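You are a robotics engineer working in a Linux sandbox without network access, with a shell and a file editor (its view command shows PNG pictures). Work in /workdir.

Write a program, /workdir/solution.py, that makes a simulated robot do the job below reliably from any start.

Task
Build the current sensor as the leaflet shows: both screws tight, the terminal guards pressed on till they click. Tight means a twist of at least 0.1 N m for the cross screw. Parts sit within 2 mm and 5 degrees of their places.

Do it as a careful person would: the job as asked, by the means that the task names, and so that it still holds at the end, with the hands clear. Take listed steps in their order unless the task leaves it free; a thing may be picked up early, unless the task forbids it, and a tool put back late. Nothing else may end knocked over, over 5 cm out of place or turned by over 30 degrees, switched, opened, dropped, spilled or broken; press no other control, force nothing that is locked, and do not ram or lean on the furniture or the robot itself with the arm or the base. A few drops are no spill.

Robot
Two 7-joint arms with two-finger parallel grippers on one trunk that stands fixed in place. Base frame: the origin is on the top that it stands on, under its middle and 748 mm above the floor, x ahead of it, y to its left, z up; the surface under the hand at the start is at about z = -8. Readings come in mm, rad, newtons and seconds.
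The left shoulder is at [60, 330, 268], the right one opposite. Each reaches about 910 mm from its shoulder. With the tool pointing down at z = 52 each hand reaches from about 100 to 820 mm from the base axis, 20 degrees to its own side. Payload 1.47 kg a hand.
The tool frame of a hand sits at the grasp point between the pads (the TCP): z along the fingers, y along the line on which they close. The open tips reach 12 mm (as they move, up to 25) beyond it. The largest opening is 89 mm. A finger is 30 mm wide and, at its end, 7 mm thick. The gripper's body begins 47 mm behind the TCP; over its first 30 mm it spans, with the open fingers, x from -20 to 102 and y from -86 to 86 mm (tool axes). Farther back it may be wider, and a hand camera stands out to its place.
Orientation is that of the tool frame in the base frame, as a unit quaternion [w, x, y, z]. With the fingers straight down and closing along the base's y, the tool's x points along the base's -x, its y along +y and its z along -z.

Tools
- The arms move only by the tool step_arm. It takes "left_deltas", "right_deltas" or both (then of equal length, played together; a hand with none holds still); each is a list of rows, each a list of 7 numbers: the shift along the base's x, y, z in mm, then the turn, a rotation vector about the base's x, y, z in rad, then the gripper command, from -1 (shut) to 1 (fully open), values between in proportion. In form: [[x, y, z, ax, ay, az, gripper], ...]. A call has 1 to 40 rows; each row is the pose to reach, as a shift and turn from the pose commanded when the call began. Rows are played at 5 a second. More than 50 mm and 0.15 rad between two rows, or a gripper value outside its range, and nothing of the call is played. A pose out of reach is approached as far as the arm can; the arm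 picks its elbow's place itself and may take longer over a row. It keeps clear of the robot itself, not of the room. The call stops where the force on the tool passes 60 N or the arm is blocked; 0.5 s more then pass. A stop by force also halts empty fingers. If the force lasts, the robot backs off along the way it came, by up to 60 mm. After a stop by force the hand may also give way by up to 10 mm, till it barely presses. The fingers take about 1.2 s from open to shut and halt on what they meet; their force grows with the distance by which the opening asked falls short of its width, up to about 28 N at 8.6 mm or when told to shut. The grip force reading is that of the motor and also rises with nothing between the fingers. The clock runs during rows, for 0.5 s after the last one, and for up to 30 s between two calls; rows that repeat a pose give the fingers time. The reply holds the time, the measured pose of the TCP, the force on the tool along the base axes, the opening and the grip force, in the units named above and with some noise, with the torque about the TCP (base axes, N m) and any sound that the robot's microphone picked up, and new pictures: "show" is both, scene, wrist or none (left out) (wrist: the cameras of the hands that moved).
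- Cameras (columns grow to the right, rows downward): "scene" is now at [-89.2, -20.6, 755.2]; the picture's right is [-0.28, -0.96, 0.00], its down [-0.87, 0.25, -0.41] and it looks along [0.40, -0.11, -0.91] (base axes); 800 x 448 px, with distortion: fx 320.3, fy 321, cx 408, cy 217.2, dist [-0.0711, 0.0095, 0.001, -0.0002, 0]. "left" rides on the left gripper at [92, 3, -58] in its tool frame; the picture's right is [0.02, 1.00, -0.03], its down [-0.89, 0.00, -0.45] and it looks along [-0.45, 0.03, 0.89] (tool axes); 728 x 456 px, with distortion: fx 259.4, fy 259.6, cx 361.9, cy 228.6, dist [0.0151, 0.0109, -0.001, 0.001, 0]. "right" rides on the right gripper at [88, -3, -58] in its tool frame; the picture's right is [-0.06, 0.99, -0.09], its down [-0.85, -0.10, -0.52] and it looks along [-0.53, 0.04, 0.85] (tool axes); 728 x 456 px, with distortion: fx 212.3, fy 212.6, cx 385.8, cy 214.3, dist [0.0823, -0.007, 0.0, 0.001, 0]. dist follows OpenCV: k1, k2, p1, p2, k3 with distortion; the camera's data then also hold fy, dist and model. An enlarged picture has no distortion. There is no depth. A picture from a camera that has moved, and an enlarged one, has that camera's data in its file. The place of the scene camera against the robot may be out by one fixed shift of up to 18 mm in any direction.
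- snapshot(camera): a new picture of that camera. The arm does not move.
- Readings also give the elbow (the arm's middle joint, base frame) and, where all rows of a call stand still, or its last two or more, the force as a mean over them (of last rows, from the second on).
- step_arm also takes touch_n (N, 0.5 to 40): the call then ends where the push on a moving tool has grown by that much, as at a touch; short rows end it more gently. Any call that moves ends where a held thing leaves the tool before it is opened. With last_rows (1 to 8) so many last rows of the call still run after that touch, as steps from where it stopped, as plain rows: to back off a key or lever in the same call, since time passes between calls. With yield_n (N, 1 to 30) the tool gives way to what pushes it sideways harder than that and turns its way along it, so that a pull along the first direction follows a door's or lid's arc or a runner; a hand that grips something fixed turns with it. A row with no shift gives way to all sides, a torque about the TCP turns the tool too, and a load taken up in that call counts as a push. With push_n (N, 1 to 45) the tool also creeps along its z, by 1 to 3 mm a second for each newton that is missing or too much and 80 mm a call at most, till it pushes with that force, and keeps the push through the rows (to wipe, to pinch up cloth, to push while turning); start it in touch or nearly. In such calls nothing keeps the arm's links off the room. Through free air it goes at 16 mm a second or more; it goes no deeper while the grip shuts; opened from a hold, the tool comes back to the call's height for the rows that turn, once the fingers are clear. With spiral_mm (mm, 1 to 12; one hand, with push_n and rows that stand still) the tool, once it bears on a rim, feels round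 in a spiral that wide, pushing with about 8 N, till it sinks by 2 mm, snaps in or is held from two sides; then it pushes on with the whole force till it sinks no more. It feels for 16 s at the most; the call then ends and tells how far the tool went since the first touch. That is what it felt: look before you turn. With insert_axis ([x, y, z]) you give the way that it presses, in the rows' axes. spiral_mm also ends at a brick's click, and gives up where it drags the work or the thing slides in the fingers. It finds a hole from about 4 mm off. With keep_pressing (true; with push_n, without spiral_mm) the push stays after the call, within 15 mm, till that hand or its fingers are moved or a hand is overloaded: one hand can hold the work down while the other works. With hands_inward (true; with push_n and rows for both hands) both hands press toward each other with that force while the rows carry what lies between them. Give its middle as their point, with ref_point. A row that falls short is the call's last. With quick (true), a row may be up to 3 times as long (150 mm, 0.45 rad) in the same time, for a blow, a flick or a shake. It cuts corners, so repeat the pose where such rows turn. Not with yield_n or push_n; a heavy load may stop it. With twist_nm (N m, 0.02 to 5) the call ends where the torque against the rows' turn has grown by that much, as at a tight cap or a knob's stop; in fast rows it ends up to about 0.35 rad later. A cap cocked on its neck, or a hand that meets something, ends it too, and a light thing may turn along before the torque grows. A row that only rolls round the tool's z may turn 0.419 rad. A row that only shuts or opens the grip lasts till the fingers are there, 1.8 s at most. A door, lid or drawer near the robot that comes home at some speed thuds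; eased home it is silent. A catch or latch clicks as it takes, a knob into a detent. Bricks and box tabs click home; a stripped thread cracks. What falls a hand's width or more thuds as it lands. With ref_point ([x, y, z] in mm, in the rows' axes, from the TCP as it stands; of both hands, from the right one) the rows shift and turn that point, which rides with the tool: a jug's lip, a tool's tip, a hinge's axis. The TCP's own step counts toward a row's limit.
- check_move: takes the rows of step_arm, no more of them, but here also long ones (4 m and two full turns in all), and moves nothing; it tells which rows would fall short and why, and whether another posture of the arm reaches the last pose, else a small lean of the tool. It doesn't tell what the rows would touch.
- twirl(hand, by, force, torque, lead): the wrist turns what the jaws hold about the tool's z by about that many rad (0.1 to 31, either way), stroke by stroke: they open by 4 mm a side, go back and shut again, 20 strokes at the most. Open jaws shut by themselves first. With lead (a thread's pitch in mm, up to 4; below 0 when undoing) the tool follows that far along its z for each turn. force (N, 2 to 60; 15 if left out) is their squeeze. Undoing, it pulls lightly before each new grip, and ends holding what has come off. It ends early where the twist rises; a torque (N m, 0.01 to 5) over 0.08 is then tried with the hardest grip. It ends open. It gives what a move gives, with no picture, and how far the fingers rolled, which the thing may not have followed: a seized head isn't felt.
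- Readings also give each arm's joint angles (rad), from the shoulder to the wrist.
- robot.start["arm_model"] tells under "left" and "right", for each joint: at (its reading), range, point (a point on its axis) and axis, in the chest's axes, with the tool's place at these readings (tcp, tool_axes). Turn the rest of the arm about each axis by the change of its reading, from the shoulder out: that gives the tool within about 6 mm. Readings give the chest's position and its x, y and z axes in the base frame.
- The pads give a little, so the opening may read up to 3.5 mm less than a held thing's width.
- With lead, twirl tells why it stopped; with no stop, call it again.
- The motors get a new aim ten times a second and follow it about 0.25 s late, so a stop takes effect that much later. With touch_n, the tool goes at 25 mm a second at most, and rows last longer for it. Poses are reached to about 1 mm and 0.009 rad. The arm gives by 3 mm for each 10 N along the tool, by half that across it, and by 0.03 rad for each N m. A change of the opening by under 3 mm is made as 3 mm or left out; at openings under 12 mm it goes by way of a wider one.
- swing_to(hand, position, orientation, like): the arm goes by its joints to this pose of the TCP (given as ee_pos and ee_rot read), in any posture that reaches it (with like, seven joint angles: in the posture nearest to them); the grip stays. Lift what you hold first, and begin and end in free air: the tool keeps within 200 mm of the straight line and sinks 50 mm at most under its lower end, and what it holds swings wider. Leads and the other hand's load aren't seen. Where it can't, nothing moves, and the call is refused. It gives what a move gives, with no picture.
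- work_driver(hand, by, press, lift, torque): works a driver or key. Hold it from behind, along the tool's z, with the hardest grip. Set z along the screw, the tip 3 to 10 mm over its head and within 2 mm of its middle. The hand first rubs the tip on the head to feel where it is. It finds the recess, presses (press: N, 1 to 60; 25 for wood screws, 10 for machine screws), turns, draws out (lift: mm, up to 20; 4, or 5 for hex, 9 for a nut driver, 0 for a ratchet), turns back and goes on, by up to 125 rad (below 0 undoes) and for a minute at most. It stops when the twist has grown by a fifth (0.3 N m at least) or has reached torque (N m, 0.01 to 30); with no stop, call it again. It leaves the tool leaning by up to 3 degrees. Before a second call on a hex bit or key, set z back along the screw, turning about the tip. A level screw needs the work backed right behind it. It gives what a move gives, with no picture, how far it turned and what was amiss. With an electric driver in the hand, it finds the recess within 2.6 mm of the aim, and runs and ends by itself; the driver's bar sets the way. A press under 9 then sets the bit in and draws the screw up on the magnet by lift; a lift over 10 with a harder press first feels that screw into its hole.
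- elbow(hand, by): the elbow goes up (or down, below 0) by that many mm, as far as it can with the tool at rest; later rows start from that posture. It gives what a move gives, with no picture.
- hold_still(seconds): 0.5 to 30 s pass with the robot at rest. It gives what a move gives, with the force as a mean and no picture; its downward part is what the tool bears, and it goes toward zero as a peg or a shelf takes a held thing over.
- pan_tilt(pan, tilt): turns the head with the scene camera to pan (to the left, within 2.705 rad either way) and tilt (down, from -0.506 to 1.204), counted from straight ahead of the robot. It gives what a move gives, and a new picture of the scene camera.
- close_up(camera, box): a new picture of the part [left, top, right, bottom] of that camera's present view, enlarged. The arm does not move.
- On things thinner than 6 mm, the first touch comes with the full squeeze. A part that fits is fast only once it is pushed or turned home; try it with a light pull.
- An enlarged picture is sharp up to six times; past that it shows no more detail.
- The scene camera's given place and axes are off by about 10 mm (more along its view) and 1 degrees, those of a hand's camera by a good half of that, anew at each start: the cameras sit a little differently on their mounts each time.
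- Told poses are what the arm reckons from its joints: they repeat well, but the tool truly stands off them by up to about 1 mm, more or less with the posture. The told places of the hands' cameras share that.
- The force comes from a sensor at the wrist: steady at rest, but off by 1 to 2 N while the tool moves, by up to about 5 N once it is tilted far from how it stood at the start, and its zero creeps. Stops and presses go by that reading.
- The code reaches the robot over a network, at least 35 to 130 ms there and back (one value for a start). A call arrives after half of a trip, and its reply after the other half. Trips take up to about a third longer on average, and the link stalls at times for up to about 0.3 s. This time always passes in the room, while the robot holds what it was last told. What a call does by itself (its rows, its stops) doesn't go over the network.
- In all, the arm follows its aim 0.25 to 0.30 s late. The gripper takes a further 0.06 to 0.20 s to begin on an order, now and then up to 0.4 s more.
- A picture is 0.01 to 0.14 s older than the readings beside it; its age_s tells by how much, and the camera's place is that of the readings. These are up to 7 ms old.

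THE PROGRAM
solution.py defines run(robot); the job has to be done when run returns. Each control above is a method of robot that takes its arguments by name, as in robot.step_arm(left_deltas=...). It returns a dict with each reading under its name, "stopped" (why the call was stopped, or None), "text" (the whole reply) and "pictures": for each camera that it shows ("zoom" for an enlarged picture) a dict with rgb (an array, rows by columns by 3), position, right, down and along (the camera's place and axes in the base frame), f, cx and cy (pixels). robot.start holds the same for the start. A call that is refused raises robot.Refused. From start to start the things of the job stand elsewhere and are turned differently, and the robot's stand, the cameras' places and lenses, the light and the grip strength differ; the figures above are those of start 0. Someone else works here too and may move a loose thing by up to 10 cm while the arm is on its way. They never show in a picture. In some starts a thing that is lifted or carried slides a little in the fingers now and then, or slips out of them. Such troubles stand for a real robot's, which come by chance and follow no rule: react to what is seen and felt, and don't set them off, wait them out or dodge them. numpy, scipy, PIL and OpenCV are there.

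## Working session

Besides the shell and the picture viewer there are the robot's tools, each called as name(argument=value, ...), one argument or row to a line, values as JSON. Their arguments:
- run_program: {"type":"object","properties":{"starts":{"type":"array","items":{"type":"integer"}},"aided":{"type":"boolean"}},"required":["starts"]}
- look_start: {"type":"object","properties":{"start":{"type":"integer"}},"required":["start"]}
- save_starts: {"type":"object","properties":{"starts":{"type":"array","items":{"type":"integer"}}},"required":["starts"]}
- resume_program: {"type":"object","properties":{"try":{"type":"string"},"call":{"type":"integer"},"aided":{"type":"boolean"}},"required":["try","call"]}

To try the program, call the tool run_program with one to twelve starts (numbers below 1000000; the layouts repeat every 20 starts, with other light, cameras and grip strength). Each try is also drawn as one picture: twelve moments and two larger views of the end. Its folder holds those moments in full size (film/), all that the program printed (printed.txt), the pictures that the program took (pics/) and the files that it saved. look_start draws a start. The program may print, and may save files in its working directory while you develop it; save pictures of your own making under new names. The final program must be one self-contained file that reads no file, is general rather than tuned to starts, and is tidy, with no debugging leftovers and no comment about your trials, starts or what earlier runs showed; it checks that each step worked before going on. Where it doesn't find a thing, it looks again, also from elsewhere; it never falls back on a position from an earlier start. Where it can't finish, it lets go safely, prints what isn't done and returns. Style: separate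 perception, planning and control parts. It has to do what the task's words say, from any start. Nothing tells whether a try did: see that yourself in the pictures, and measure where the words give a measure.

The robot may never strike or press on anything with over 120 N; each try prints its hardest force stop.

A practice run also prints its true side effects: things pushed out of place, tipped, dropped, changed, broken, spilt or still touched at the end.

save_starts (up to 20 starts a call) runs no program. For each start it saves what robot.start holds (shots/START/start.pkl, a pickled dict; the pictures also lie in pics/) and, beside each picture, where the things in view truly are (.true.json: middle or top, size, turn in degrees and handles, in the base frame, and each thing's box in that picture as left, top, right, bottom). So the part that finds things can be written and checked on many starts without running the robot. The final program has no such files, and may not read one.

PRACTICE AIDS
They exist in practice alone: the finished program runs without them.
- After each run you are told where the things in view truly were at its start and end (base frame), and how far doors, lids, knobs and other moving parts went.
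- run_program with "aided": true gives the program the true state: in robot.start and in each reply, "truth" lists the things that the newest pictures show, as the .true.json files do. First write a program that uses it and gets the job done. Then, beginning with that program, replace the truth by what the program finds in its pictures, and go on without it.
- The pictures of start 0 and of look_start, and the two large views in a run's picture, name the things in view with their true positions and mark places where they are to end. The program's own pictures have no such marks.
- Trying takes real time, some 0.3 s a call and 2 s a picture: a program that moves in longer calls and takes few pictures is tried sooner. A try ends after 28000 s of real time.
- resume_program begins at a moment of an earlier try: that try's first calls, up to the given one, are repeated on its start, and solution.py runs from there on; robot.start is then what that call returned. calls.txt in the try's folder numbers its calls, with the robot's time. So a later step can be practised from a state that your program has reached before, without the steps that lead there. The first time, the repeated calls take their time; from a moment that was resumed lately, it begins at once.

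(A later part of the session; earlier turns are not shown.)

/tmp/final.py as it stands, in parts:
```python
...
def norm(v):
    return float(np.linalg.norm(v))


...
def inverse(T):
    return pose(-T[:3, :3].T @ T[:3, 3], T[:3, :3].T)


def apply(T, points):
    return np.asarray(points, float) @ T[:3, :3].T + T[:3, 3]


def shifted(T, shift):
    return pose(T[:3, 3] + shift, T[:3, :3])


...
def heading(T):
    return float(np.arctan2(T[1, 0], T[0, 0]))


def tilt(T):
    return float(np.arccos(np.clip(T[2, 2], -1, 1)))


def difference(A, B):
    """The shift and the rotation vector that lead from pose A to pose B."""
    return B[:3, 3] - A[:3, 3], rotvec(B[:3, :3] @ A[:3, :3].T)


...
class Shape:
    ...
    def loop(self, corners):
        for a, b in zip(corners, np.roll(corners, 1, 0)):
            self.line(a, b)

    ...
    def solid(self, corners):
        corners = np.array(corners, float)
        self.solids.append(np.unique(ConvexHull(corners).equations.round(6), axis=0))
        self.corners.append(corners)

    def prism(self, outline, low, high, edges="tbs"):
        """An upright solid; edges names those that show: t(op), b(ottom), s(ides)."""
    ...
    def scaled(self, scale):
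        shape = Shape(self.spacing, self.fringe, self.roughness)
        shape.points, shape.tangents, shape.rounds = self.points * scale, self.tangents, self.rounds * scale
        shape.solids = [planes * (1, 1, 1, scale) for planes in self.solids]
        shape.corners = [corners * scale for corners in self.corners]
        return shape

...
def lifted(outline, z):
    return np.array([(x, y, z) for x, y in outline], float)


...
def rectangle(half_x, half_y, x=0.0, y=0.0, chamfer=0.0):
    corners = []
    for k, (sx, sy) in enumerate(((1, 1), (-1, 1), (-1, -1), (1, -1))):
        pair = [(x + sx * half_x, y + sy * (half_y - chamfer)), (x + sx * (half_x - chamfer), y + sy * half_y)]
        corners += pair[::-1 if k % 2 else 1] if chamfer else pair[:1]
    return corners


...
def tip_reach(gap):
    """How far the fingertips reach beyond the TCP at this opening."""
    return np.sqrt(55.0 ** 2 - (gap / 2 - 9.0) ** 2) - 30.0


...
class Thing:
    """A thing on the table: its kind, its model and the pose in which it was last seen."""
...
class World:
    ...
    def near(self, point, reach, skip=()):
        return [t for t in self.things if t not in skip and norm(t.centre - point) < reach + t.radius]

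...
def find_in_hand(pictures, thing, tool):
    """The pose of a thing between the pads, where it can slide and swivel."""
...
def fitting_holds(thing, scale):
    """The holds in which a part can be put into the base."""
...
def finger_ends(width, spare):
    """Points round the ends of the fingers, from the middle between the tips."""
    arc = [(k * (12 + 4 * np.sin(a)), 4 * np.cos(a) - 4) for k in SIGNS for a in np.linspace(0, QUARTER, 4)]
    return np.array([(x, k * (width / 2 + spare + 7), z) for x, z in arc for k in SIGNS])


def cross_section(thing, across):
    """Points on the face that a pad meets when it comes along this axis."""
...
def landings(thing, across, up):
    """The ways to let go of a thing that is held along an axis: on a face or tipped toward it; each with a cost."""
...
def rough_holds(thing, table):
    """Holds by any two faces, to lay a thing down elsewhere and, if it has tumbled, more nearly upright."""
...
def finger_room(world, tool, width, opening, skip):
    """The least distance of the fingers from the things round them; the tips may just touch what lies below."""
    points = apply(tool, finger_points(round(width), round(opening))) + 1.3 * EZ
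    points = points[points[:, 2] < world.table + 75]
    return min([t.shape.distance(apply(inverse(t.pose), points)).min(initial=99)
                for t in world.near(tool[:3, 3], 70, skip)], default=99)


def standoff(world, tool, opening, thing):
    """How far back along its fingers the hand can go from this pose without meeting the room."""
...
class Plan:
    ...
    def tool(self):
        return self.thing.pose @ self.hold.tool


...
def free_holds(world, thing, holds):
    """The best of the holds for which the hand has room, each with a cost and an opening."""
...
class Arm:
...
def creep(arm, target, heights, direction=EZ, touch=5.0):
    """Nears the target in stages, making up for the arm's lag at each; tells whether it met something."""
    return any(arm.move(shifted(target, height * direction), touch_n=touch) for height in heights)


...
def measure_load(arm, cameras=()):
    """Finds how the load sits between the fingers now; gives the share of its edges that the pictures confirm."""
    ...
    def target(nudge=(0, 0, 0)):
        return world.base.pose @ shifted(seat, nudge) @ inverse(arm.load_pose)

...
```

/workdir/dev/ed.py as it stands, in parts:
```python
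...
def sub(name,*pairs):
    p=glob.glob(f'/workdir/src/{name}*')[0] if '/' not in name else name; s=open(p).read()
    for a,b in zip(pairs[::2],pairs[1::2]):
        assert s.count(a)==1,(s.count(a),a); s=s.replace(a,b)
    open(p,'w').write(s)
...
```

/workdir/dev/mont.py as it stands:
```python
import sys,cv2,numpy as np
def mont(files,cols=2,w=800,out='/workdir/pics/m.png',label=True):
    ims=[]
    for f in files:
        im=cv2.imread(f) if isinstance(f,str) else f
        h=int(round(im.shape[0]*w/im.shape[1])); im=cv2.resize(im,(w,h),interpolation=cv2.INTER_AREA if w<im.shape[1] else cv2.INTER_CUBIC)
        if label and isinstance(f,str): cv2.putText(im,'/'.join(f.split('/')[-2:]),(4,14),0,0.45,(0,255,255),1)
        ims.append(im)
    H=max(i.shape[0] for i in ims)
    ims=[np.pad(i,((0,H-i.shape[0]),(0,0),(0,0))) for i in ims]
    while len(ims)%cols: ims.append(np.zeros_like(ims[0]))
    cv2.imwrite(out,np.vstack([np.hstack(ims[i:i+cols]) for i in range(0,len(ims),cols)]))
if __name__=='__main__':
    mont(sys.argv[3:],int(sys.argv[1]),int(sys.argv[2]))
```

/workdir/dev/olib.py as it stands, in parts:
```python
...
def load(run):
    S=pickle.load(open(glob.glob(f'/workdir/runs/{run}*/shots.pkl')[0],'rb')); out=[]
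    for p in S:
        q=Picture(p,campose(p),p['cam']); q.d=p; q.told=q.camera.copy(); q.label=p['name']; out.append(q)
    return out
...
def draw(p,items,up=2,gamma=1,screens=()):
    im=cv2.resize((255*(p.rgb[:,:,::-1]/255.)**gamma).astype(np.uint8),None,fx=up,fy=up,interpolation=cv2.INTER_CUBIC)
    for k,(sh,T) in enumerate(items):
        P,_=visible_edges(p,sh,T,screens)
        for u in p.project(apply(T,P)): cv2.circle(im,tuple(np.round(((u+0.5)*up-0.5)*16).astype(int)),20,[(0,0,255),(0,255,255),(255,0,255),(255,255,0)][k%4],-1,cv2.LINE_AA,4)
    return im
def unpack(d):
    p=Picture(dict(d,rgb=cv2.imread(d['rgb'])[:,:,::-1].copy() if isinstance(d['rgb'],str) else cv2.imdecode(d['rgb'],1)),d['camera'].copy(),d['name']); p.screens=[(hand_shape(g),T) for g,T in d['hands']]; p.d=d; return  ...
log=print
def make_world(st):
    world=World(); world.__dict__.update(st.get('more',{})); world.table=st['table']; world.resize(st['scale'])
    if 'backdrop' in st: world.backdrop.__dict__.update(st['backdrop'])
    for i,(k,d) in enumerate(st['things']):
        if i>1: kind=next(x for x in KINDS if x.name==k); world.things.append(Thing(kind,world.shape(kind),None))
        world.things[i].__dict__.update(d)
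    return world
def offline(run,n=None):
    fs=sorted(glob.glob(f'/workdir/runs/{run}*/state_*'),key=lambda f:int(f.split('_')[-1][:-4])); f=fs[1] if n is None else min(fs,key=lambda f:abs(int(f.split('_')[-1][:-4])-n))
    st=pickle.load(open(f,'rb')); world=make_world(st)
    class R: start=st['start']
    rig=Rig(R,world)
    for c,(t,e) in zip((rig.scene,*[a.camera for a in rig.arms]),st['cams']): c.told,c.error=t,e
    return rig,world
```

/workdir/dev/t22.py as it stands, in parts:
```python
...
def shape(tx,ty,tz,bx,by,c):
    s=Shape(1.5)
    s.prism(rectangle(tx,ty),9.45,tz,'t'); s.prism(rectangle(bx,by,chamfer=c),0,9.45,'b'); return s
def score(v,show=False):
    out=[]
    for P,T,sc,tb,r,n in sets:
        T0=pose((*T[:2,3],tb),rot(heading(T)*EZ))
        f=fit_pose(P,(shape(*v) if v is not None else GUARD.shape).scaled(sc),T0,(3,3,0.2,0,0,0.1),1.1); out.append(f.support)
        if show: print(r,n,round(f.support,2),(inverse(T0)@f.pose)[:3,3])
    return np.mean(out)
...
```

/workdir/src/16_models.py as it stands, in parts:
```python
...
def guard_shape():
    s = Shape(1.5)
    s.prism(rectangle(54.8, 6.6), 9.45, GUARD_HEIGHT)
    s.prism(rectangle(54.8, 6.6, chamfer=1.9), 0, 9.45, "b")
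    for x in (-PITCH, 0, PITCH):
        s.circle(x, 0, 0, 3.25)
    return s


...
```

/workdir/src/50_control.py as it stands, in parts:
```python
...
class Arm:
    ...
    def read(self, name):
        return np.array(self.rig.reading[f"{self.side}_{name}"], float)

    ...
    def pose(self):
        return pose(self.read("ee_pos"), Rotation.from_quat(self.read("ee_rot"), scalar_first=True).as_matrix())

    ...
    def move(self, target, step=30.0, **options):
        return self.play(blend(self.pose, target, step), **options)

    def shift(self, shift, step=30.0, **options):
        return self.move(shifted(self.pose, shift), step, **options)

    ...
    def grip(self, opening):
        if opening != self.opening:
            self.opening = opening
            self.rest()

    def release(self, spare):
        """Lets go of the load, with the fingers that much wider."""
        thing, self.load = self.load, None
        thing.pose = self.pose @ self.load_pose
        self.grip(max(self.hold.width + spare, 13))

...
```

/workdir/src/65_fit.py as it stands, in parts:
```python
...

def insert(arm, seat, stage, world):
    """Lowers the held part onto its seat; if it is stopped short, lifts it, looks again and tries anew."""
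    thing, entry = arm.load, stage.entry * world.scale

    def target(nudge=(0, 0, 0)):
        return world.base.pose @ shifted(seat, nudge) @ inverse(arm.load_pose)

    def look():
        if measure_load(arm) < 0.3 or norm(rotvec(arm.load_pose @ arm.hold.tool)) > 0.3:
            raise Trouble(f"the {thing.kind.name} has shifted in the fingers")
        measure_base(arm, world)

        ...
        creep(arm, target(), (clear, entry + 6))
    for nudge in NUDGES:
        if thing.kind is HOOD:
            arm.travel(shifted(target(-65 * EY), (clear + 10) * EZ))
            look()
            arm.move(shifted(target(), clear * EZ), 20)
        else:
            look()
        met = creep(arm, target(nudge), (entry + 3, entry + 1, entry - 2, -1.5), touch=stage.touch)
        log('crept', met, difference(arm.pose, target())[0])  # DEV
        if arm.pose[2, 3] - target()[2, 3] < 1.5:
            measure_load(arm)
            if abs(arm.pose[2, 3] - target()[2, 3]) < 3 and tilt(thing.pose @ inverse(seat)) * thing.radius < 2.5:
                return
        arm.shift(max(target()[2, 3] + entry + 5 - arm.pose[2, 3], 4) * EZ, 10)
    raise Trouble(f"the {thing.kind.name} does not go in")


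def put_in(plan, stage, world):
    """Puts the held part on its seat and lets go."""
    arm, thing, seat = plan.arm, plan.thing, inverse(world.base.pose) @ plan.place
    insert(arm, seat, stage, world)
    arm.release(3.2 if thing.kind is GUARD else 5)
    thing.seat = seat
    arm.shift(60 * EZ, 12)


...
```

```bash
cd /workdir; sed -i 's/(3,3,0.2,0,0,0.1)/(3,3,0,0,0,0.1)/' dev/t22.py; python3 dev/t22.py; grep -h "^look.* 0 views\|^check" runs/030_start1{28,31}/log.txt | cut -c1-90 | head -60
```

```text
5
128 1613 0.4 [0.49 0.2  0.  ]
128 1665 0.59 [-0.18 -0.03  0.  ]
128 1695 0.56 [0.16 0.18 0.  ]
131 1008 0.59 [0.12 0.07 0.  ]
131 1057 0.6 [0.05 0.02 0.  ]
0.5491807057539841
0.6623490957741427
[54.2  6.4 13.  55.   6.4  1.7] 0.7017804967563517
[54.2  6.4 13.  55.   6.4  1.8] 0.7020279467166646
[54.25  6.4  13.   54.95  6.4   1.75] 0.7033589757507805
128 1613 0.54 [0.15 0.36 0.  ]
128 1665 0.74 [-0.13 -0.02  0.  ]
128 1695 0.69 [-0.06  0.2   0.  ]
131 1008 0.74 [ 0.27 -0.02  0.  ]
131 1057 0.79 [-0.25 -0.09  0.  ]
look core 0.88 [456.72 457.1   -6.39] [-1.42 -1.15  0.68] 0 views 3
check 0.95 [0.22 0.04 0.  ]
look core 0.88 [421.62 225.35  -6.38] [-1.48 -0.55  0.69] 0 views 3
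check 0.93 [0.03 0.2  0.  ]
look core 0.85 [526.35 306.47  -6.15] [-3.38  0.03  0.92] 0 views 3
check 0.89 [ 1.79 -0.36  0.  ]
look core 0.87 [420.05 459.45  -6.61] [-0.14 -1.43  0.46] 0 views 3
check 0.93 [0.   0.16 0.  ]
look bar 0.83 [392.39 368.35   6.07] [1.27 1.25 3.76] 0 views 3
check 0.92 [0.05 0.09 0.  ]
check 0.82 [-0.15  0.3   0.  ]
look bar 0.81 [320.68 459.96  -6.75] [0.66 0.85 0.32] 0 views 3
check 0.98 [-0.21  0.26  0.  ]
check 0.81 [0.56 0.01 0.  ]
look bar 0.78 [319.19 459.84  -6.06] [-0.11 -0.29  1.  ] 0 views 3
check 0.92 [0.1  0.22 0.  ]
look bar 0.82 [320.47 459.24  -6.68] [0.03 0.46 0.39] 0 views 3
check 0.97 [-0.05 -0.14  0.  ]
look sensing block 0.78 [350.31 236.74  -6.19] [-0.21  0.84  1.09] 0 views 3
check 0.85 [0.25 0.03 0.  ]
look sensing block 0.76 [243.45 371.59  -6.21] [-0.68 -0.94  0.86] 0 views 3
check 0.15 [-0.02  0.04  0.  ]
look sensing block 0.83 [300.45 400.72  -6.11] [-0.49 -1.6   0.96] 0 views 3
check 0.87 [-0.01 -0.01  0.  ]
look sensing block 0.76 [246.17 307.48  -5.56] [-0.53 -1.42  1.51] 0 views 3
check 0.88 [0.04 0.4  0.  ]
look board 0.7 [ 218.38 -159.88   -6.77] [ 3.85 -0.89 -6.66] 0 views 3
check 0.76 [-0.1  -0.04  0.  ]
look hood 0.86 [ 440.47 -239.85   -6.35] [-0.34  1.41  0.72] 0 views 3
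check 0.94 [0.13 0.15 0.  ]
check 0.3 [-0.77 -0.82  0.  ]
check 0.83 [-0.01 -0.29  0.  ]
check 0.78 [-0.12  0.15  0.  ]
check 0.83 [ 0.33 -0.74  0.  ]
check 0.83 [-0.2  -0.03  0.  ]
check 0.71 [-0.92 -0.11  0.  ]
look terminal guard 0.59 [142.62   4.54  -7.2 ] [ 0.47 -0.12 -0.13] 0 views 3
check 0.61 [-0.18 -0.09  0.  ]
check 0.77 [0.29 0.11 0.  ]
look core 0.88 [159.36 139.65  -5.81] [0.09 0.44 0.89] 0 views 3
check 0.94 [0.09 0.04 0.  ]
look core 0.84 [281.01  13.45  -5.47] [-0.6   0.29  1.23] 0 views 3
check 0.91 [-0.14  0.27  0.  ]
check 0.88 [-0.06  0.04  0.  ]
look core 0.87 [ 186.39 -100.55   -5.64] [ 6.45 -0.68  1.06] 0 views 3
check 0.93 [ 0.11 -0.12  0.  ]
look core 0.85 [188.21 451.28  -6.36] [0.3  0.86 0.34] 0 views 3
check 0.93 [-0.41  0.07  0.  ]
look core 0.86 [258.72 283.45  -5.46] [-0.64 -0.69  1.23] 0 views 3
check 0.91 [0.38 0.21 0.  ]
check 0.86 [-0.6   0.16  0.  ]
check 0.94 [-0.07  0.3   0.  ]
look bar 0.67 [392.49 246.11  -5.65] [-0.81  0.99  1.29] 0 views 3
check 0.94 [0.03 0.1  0.  ]
look sensing block 0.76 [268.91 399.37  -5.28] [-0.14 -1.56  1.42] 0 views 3
check 0.84 [0.04 0.17 0.  ]
look sensing block 0.83 [262.77 332.27  -5.64] [-0.35  1.36  1.11] 0 views 3
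check 0.84 [0.28 0.08 0.  ]
look sensing block 0.79 [530.5  392.04  -5.72] [-0.77 -0.68  1.05] 0 views 3
check 0.89 [-0.18  0.62  0.  ]
```

```bash
cd /workdir/dev; cat ed.py; cat > /tmp/e.py <<'E'
from ed import *
sub('16_models','''    s.prism(rectangle(54.8, 6.6), 9.45, GUARD_HEIGHT)
    s.prism(rectangle(54.8, 6.6, chamfer=1.9), 0, 9.45, "b")
''','''    top = lifted(rectangle(54.3, 6.4), GUARD_HEIGHT - 0.2)
    s.solid([*lifted(rectangle(54.8, 6.6), 9.45), *top])
    s.loop(top)
    s.prism(rectangle(54.8, 6.55, chamfer=1.85), 0, 9.45, "bs")
''')
E
PYTHONPATH=. python3 /tmp/e.py; cd ..; python3 dev/t22.py | head -7
```

```text
import glob
def sub(name,*pairs):
    p=glob.glob(f'/workdir/src/{name}*')[0] if '/' not in name else name; s=open(p).read()
    for a,b in zip(pairs[::2],pairs[1::2]):
        assert s.count(a)==1,(s.count(a),a); s=s.replace(a,b)
    open(p,'w').write(s)
def cut(name,a,b,new=''):
    p=glob.glob(f'/workdir/src/{name}*')[0] if '/' not in name else name; s=open(p).read()
    i=s.index(a); j=s.index(b,i+1) if b else len(s); open(p,'w').write(s[:i]+new+s[j:])
5
128 1613 0.53 [0.24 0.29 0.  ]
128 1665 0.68 [-0.31  0.    0.  ]
128 1695 0.71 [0.02 0.16 0.  ]
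131 1008 0.71 [ 0.11 -0.01  0.  ]
131 1057 0.74 [-0.14 -0.09  0.  ]
0.675202918956875
```

```bash
cd /workdir; cat dev/t20.py | head -30; cat > dev/t23.py <<'E'
exec(open('/workdir/dev/olib.py').read())
for run in sorted(glob.glob(f'/workdir/runs/{sys.argv[1]}*')):
    if not os.path.exists(f'{run}/kept.pkl'): continue
    D=pickle.load(open(f'{run}/kept.pkl','rb')); scale=pickle.load(open(sorted(glob.glob(f'{run}/state_*'))[0],'rb'))['scale']
    for d in D:
        if d.get('kind')=='terminal guard' and d['label']=='held':
            t=Thing(GUARD,GUARD.shape.scaled(scale),d['prior']); f=find_in_hand([unpack(d)],t,d['tool'])
            a,b=inverse(d['tool'])@d['prior'],inverse(d['tool'])@f.pose; s,r=difference(a,b)
            print(run[-3:],d['n'],round(f.support,2),a[:3,3],s,(1e3*r).round())
E
python3 dev/t23.py 030
```

```text
exec(open('/workdir/dev/olib.py').read())
import json
R='/workdir/runs/033_start124/'
F=sorted(glob.glob(R+'pics/*.png'),key=lambda f:int(f.split('/')[-1].split('_')[0]))
def pic(f,cam):
    d=json.load(open(f[:-3]+'json')); d['rgb']=cv2.imread(f)[:,:,::-1].copy()
    return Picture(d,told_pose(d)@cam.error,cam.name)
ims=[]
for state,idx,k in ((1290,[91,92,93,94,95],1),(1437,[138,139,140,141,142],0)):
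    rig,world=offline('033_start124',state); cam=rig.arms[k].camera; print('scale',world.scale)
    seat=STAGES[-1].seat(1,world.scale)
    for i in idx:
        p=pic(F[i],cam); tool=p.camera@inverse(cam.mount); p.screens=[(hand_shape(13),tool)]
        g=world.shape(GUARD); G=tool@inverse(Hold(tool_down((0,0,GUARD_HEIGHT*world.scale-4),0),13.7).tool)
        fg=fit_pose([p],g,G,(2,0.5,2,0.005,0.03,0.01),2.0,frame=tool@pose((0,0,20)))
        p.screens.append((g,fg.pose))
        scr=[t.screen for t in world.fitted()]
        fb=fit_pose([p],world.base.shape,world.base.pose,(2,2,0.3,.002,.002,.02),1.5,scr)
        hood=world.fitted(HOOD)[0]; fh=fit_pose([p],hood.shape,hood.pose,(2,2,0.3,.002,.002,.02),1.5)
        fj=find_base_again(p,world)
        f=lambda T:np.r_[(inverse(world.base.pose)@T)[:3,3],1e3*wrap(heading(inverse(world.base.pose)@T),np.pi)]
        print(F[i][-13:],'guard',round(fg.support,2),f(fg.pose)-[0,seat[1,3],seat[2,3],0],'base',round(fb.support,2),f(fb.pose),'hood',round(fh.support,2),f(fh.pose)-[0,0,hood.seat[2,3],0],'joint',f(fj.pose))
        p.screens.pop()
        if i in idx[-2:]: ims.append(draw(p,[(g,fg.pose),(world.base.shape,fb.pose),(hood.shape,fh.pose)],2,0.6,[(g,fg.pose)]*0+scr))
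mont(ims,2,900)
128 1627 0.76 [ 0.16  0.   33.94] [ 0.17  0.71 -0.06] [-2.  3. -2.]
128 1632 0.75 [-0.28  0.47 34.02] [-0.01 -0.05 -0.46] [ 0. -1. -6.]
128 1639 0.75 [-0.45  0.5  34.42] [ 0.09  0.   -0.15] [-2. -5.  1.]
128 1709 0.75 [ 0.5   0.   34.56] [ 0.04  0.06 -0.19] [ 1.  5. -1.]
128 1714 0.82 [ 0.22 -0.13 34.28] [-0.05  0.17 -0.48] [ 1. -4. -0.]
128 1721 0.78 [ 0.01 -0.09 34.69] [ 0.02  0.02 -0.4 ] [-1.  2. -2.]
131 1022 0.87 [ 0.41 -0.   34.77] [-0.23  0.04 -0.45] [ -1. -11.   3.]
131 1027 0.82 [-0.09 -0.05 34.99] [ 0.27 -0.34 -0.37] [-0. -3. -2.]
131 1034 0.83 [-0.05 -0.44 35.21] [ 0.14  0.05 -0.24] [-1. -1. -4.]
131 1071 0.87 [ 0.24 -0.   33.88] [-0.01 -0.33 -0.42] [-2. -1.  1.]
131 1076 0.89 [-0.1  -0.44 34.14] [ 0.08  0.45 -0.26] [-2.  1. -2.]
131 1083 0.86 [-0.26 -0.11 34.51] [ 0.16 -0.06 -0.37] [-2. -1. -2.]
```

```bash
cd /workdir/dev; cat > /tmp/e.py <<'E'
from ed import *
sub('65_fit','''        met = creep(arm, target(nudge), (entry + 3, entry + 1, entry - 2, -1.5), touch=stage.touch)
        log('crept', met, difference(arm.pose, target())[0])  # DEV
        if arm.pose[2, 3] - target()[2, 3] < 1.5:
            measure_load(arm)
            if abs(arm.pose[2, 3] - target()[2, 3]) < 3 and tilt(thing.pose @ inverse(seat)) * thing.radius < 2.5:
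                return
        arm.shift(max(target()[2, 3] + entry + 5 - arm.pose[2, 3], 4) * EZ, 10)
''','''        creep(arm, target(nudge), (entry + 3, entry + 1, entry - 2, -1.5), touch=stage.touch)
        log('crept', difference(arm.pose, target())[0])  # DEV
        if 1.5 <= height() < entry / 2:
            arm.move(shifted(target(nudge), -5 * EZ), 1.0, touch_n=2 * stage.touch)
            log('pushed', difference(arm.pose, target())[0])  # DEV
        if height() < 1.5:
            measure_load(arm)
            if abs(height()) < 3 and tilt(thing.pose @ inverse(seat)) * thing.radius < 2.5 and let_go(arm):
                return
        arm.shift(max(entry + 5 - height(), 4) * EZ, 10)
''','''    def look():
        if measure''','''    def height():
        return arm.pose[2, 3] - target()[2, 3]

    def look():
        if measure''','''def insert(arm, seat, stage, world):
    """Lowers the held part onto its seat; if it is stopped short, lifts it, looks again and tries anew."""
''','''def let_go(arm):
    """Opens the fingers and tells whether the part is gone; a guard that doesn't slide down is taken again."""
    thing = arm.load
    arm.release(3.2 if thing.kind is GUARD else 5)
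    if thing.kind is GUARD:
        arm.grip(0)
        arm.load = thing if arm.gap > 5 else None
    return arm.load is None


def insert(arm, seat, stage, world):
    """Lowers the held part onto its seat and lets go; if it is stopped short, lifts it, looks and tries anew."""
''','''    """Puts the held part on its seat and lets go."""
''','''    """Puts the held part on its seat and draws the hand back."""
''','''    arm.release(3.2 if thing.kind is GUARD else 5)
    thing.seat = seat
''','''    thing.seat = seat
''')
E
PYTHONPATH=. python3 /tmp/e.py; cd ..; cat dev/t19.py; cat dev/t18.py; ls runs/030_start126; grep -n "^look bar\|^make way\|^plans" runs/030_start126/log.txt | cut -c1-160 | tail -20
```

```text
exec(open('/workdir/dev/olib.py').read())
run,_,n=sys.argv[1].partition(':'); rig,world=offline(run,int(n) if n else None); xy=np.array(list(map(float,sys.argv[2:4])))
t=min(world.things[2:],key=lambda t:norm(t.centre[:2]-xy)); stage=next(s for s in STAGES if s.kind is t.kind); seat=stage.seat(0,world.scale)
print(t.kind.name,t.centre,'low',apply(t.pose,np.vstack(t.shape.corners))[:,2].min()-world.table,'near',[(o.kind and o.kind.name) for o in world.near(t.centre,t.radius+10,[t])])
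H=fitting_holds(t,world.scale); F=free_holds(world,t,H); R=rough_holds(t,world.table); print(len(H),len(F),'rough',len(R),len(free_holds(world,t,R)))
if not F:
    for h in H[:4]: T=t.pose@h.tool; print(' room',round(finger_room(world,T,h.width,h.width+5,[t]),1),'standoff',standoff(world,T,h.width+5,t))
for c,h,o in F[:2]:
  for arm,pl in rig.planners.items():
    tool=t.pose@h.tool; e=pl.effort(tool,60); L=pl.holding(h.width,t,inverse(h.tool)); s=f' {arm.side} {e:.1f}'
    if e<99:
      for same in t.kind.symmetries[:2]:
        end=world.base.pose@seat@same@h.tool; ws=list(L.routes(backed(tool,LIFT),shifted(end,35*EZ)))
        s+=f' | put {pl.effort(end,50):.1f} room {L.hand_room([backed(tool,LIFT),shifted(end,35*EZ)])} routes {[len(w) for w in ws]} {L.carriage(tool,end)[0]:.1f}'
    print(s)
exec(open('/workdir/dev/olib.py').read())
def d(p): return p and f"{p.arm.side[0]}{p.cost:.1f}"
for a in sys.argv[1:]:
    run,_,n=a.partition(':'); rig,world=offline(run,int(n) if n else None); out=[]
    for stage in STAGES:
        for t in world.loose(stage.kind):
            t0=time.time(); seat=stage.seat(len(world.fitted(stage.kind)),world.scale); p=plan_fitting(rig.planners,world,t,seat); s=f'{t.kind.name[-5:]} {d(p)}'
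            if not p:
                m=plan_moving(rig.planners,world,t); s+=f' {t.centre.round()} up{t.pose[2,:3]} mv {d(m)} {m and m.place[2,:3]}'
            out.append(s+f' ({time.time()-t0:.0f}s)')
            t.seat=seat; t.pose=world.base.pose@seat
    for t in world.loose(DRIVER): out.append(f'driver {d(plan_handing(rig.planners,world,t))}')
    print(a,'; '.join(out),flush=True)
calls.txt
film
film.png
kept
kept.pkl
log.txt
pics
printed.txt
solution.py
state_1022.pkl
state_117.pkl
state_1171.pkl
state_1254.pkl
state_1337.pkl
state_1527.pkl
state_1610.pkl
state_162.pkl
state_1823.pkl
state_208.pkl
state_254.pkl
state_297.pkl
state_359.pkl
state_53.pkl
state_579.pkl
state_722.pkl
state_807.pkl
2949:make way core [359.13 138.75  20.64] None
2963:look bar 0.91 [355.36 224.35  17.02] [-0.1  -0.02  0.21] 1 views 3
2964:plans [None] cpu 876
2965:make way bar [355.35 224.36  18.91] None
2966:make way None [356.14 180.02   3.47] None
2967:make way None [357.12 181.22  21.85] None
2968:make way bar [355.41 224.04  17.64] None
2969:make way core [355.41 224.04  20.46] None
2970:make way bar [357.12 181.22  17.64] None
2971:make way core [357.12 181.22  20.46] None
2988:look bar 0.78 [355.01 222.98  17.13] [-0.36 -1.36  0.11] 1 views 3
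2989:plans [None] cpu 886
2990:make way bar [354.99 222.97  19.02] None
2991:make way None [356.14 180.02   3.47] None
2992:make way None [356.95 179.69  22.4 ] None
2993:make way bar [355.41 222.51  18.19] None
2994:make way core [355.41 222.51  21.01] None
2995:make way bar [356.95 179.69  18.19] None
2996:make way core [356.95 179.69  21.01] None
3011:look bar 0.88 [355.4  222.9   17.49] [ 0.39 -0.08  0.35] 1 views 3
```

```bash
cd /workdir; grep -n "^look bar\|^make way bar\|^plans\|^TROUBLE\|^=====\|^crept\|^plan \|^search\|^seated\|^   bar " runs/030_start126/log.txt | cut -c1-170 | sed -n 18,100p
```

```text
271:crept True [-0.26  0.09 -0.65]
281:seated 0.89 [ 0.42 -0.46  0.4 ] [-0.01 -0.    0.  ]
282:===== bar call 208 real 238
283:plans [('left', 4.4, [289.0, 408.0, -2.0]), ('left', 2.8, [410.0, 395.0, 10.0]), ('left', 3.9, [477.0, 442.0, 10.0])] cpu 59
303:look bar 0.68 [408.71 394.54   9.28] [-1.38 -0.28  1.65] 1 views 3
304:plan left 4.1 hold [-34.27   0.    23.98] [ 0.  0. -1.] open 10 to [356.86 180.17  16.19] [0. 0. 1.] 15
335:crept True [-0.11 -0.01 -0.26]
345:seated 0.94 [-0.66 -0.05  0.08] [-0. -0.  0.]
346:===== bar call 254 real 300
347:plans [('left', 4.6, [287.0, 407.0, -2.0]), ('left', 6.3, [474.0, 445.0, 8.0])] cpu 70
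363:look bar 0.76 [288.11 406.95  -3.13] [ 0.93 -0.29  0.68] 0 views 3
364:plan left 3.3 hold [-34.27   0.    23.98] [ 0.  0. -1.] open 10 to [355.51 222.93  16.43] [0. 0. 1.] 14
395:crept True [-0.27  0.09 -0.47]
405:seated 0.96 [-0.41  0.21  0.04] [-0.  0.  0.]
406:===== bar call 297 real 353
407:plans [('left', 5.4, [474.0, 445.0, 8.0])] cpu 80
424:look bar 0.73 [472.87 445.76   4.7 ] [-1.11  0.88 -1.83] 9 views 3
425:plans [None] cpu 87
426:make way bar [473.16 445.76   6.57] None
427:make way bar rack [417.63 413.07   1.97] None
440:look bar 0.76 [472.78 445.49   4.65] [-0.09 -0.27 -0.05] 9 views 3
441:plans [None] cpu 93
442:make way bar [473.08 445.5    6.52] None
443:make way bar rack [417.38 413.14   1.88] None
458:look bar 0.77 [472.82 445.35   5.17] [ 0.04 -0.14  0.52] 9 views 3
459:plans [None] cpu 101
460:make way bar [473.11 445.34   7.04] None
461:make way bar rack [417.32 412.64   1.82] None
473:look bar 0.83 [472.92 445.29   4.92] [ 0.1  -0.05 -0.25] 9 views 3
474:plans [None] cpu 102
475:make way bar [473.23 445.29   6.78] None
476:make way bar rack [417.37 412.5    1.94] None
491:look bar 0.78 [472.66 445.33   4.94] [-0.26  0.04  0.02] 9 views 3
492:plans [None] cpu 110
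493:make way bar [472.94 445.34   6.81] None
494:make way bar rack [417.07 412.68   1.89] None
506:look bar 0.83 [472.89 445.17   4.71] [ 0.23 -0.16 -0.23] 9 views 3
507:TROUBLE Lost('the bar lies where no hand gets at it') ['fit_part', 'fetch'] call 359
508:===== bar call 359 real 430
533:   bar rack 0.81 [419. 413.   2.] 0 
557:search [150.  480.   -3.8] []
576:search [ 150.  -480.    -3.8] []
588:search [120.  120.   -3.8] []
606:search [ 120.  -120.    -3.8] []
618:search [450.  450.   -3.8] [(array([473., 446.,   5.]), 0.95)]
632:search [ 450.  -450.    -3.8] []
644:search [420.  130.   -3.8] []
658:search [ 420.  -130.    -3.8] []
675:look bar 0.51 [314.   153.77  23.5 ] [ -8.52 -25.74   2.99] 63 views 3
689:look bar 0.8 [357.23 181.5   17.34] [-35.24  -0.77  -2.89] 3 views 3
690:plans [None] cpu 154
691:make way bar [357.21 181.42  19.23] None
694:make way bar [357.5  181.56  18.09] None
696:make way bar [355.79 224.37  18.09] None
713:look bar 0.78 [356.67 181.28  16.99] [-0.56 -0.23 -0.36] 1 views 3
714:plans [None] cpu 163
715:make way bar [356.65 181.31  18.88] None
718:make way bar [356.97 181.37  17.47] None
720:make way bar [355.28 224.19  17.47] None
739:look bar 0.87 [356.94 180.95  17.04] [ 0.27 -0.32  0.06] 1 views 3
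740:plans [None] cpu 173
741:make way bar [356.9  180.93  18.93] None
744:make way bar [357.44 180.95  17.97] None
746:make way bar [355.79 223.77  17.97] None
763:look bar 0.85 [357.69 180.99  17.17] [0.75 0.04 0.12] 1 views 3
764:plans [None] cpu 184
765:make way bar [357.71 180.97  19.05] None
768:make way bar [358.04 180.98  18.1 ] None
770:make way bar [356.36 223.8   18.1 ] None
791:look bar 0.81 [357.08 180.15  17.5 ] [-0.62 -0.85  0.33] 1 views 3
792:plans [None] cpu 194
793:make way bar [357.1  180.14  19.39] None
796:make way bar [357.41 179.99  18.36] None
798:make way bar [355.86 222.82  18.36] None
816:look bar 0.83 [357.18 180.11  17.46] [ 0.11 -0.04 -0.04] 1 views 3
817:plans [None] cpu 203
818:make way bar [357.2  180.12  19.35] None
821:make way bar [357.81 180.16  18.16] None
823:make way bar [356.25 222.99  18.16] None
843:look bar 0.8 [357.23 181.72  16.87] [ 0.05  1.6  -0.59] 0 views 3
844:TROUBLE Lost('the bar lies where no hand gets at it') ['fit_part', 'fetch'] call 579
845:===== bar call 579 real 686
869:   bar rack 0.82 [419. 413.   2.] 0 
```

```bash
cd /workdir; cat > dev/t24.py <<'E'
# t24.py RUN call : why no plan after a close look
exec(open('/workdir/dev/olib.py').read())
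run,n=sys.argv[1],int(sys.argv[2]); rig,w0=offline(run,n)
D=pickle.load(open(glob.glob(f'/workdir/runs/{run}*/kept.pkl')[0],'rb')); d=min((d for d in D if d['label']=='look'),key=lambda d:abs(d['n']-n))
w=make_world(d['world']); w0.things=w.things; w0.fixture,w0.base=w.fixture,w.base; world=w0
t=min((t for t in world.things[2:] if t.kind.name==d['kind']),key=lambda t:norm(t.pose[:3,3]-d['prior'][:3,3])); t.pose=d['fit']
print(t.pose.round(2),world.table,[(o.kind and o.kind.name,(inverse(t.pose)@o.pose)[:3,3],np.degrees(heading(inverse(t.pose)@o.pose))) for o in world.near(t.centre,t.radius+10,[t])])
for h in fitting_holds(t,world.scale):
    T=t.pose@h.tool; low=apply(T, finger_ends(h.width, 2) + tip_reach(h.width) * EZ)[:, 2].min()-world.table
    print(h.tool[:3,3],'low',round(low,1),'room',round(finger_room(world,T,h.width,h.width+5,[t]),1),'standoff',standoff(world,T,h.width+5,t))
R=rough_holds(t,world.table); print(len(R),len(free_holds(world,t,R)))
print(sorted([(round(finger_room(world,t.pose@h.tool,h.width,h.width+5,[t]),1),standoff(world,t.pose@h.tool,h.width+5,t)) for h in R])[::-1][:30])
ims=[draw(unpack(e),[(o.shape,o.pose) for o in [t,*world.near(t.centre,t.radius+10,[t])]],2,0.8) for e in D if e['n']==d['n']]; mont(ims[:2],2,800)
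E
python3 dev/t24.py 030_start126 320
```

```text
[[ -0.98  -0.09   0.16 472.78]
 [  0.09  -1.     0.01 445.49]
 [  0.16   0.02   0.99   4.65]
 [  0.     0.     0.     1.  ]] -3.8002259462332937 [('bar rack', array([ 50.08,  37.06, -17.74]), np.float64(-172.64817469278083))]
[-27.21   0.    23.98] low 0.9 room 33.1 standoff 0
[27.21  0.   23.98] low 9.4 room 1.1 standoff 0
[-27.21   0.    25.38] low 2.3 room 33.3 standoff 0
[27.21  0.   25.38] low 10.8 room 2.2 standoff 0
[-34.27   0.    23.98] low -0.2 room 40.0 standoff 0
[34.27  0.   23.98] low 10.5 room 1.0 standoff 0
[-34.27   0.    25.38] low 1.2 room 40.2 standoff 0
[34.27  0.   25.38] low 11.9 room 2.1 standoff 0
[-42.33   0.    23.98] low -1.4 room 47.9 standoff 0
[42.33  0.   23.98] low 11.8 room 0.9 standoff 0
[-42.33   0.    25.38] low -0.1 room 48.1 standoff 0
[42.33  0.   25.38] low 13.2 room 2.3 standoff 0
[-50.39   0.    23.98] low -2.7 room 55.8 standoff 0
[50.39  0.   23.98] low 13.1 room 2.2 standoff 0
[-50.39   0.    25.38] low -1.3 room 56.0 standoff 0
[50.39  0.   25.38] low 14.4 room 3.5 standoff 0
0 0
[]
```

View /workdir/pics/m.png

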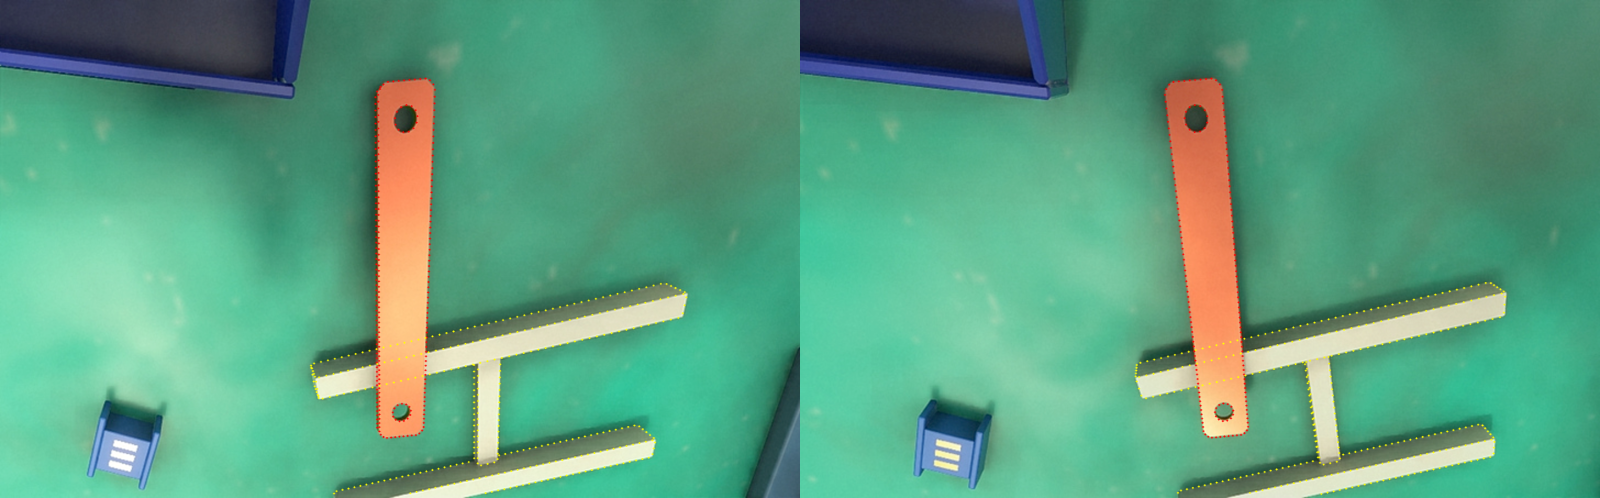

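```bash
cd /workdir; cat >> dev/t24.py <<'E'
for across in (EY,):
    print(landings(t,across,t.pose[2,:3])[:1],len(cross_section(t,across)))
S=[e for e in D if e['label']=='survey'][0]; im=cv2.imread(S['rgb']); print(im.shape)
S2=[e for e in D if e['label']=='search']; 
mont([im[:im.shape[0]*2//3]]+[cv2.imread(S2[4]['rgb'])],1,1500)
E
python3 dev/t24.py 030_start126 320 | tail -7; grep -h -A8 '"name": ".*bin' shots/6/*scene*.true.json shots/6/pics/*scene*.true.json 2>/dev/null | head -30
```

```text
0 0
[]
[(0, array([[1., 0., 0., 0.],
       [0., 1., 0., 0.],
       [0., 0., 1., 0.],
       [0., 0., 0., 1.]]))] 98
(1424, 3042, 3)
```

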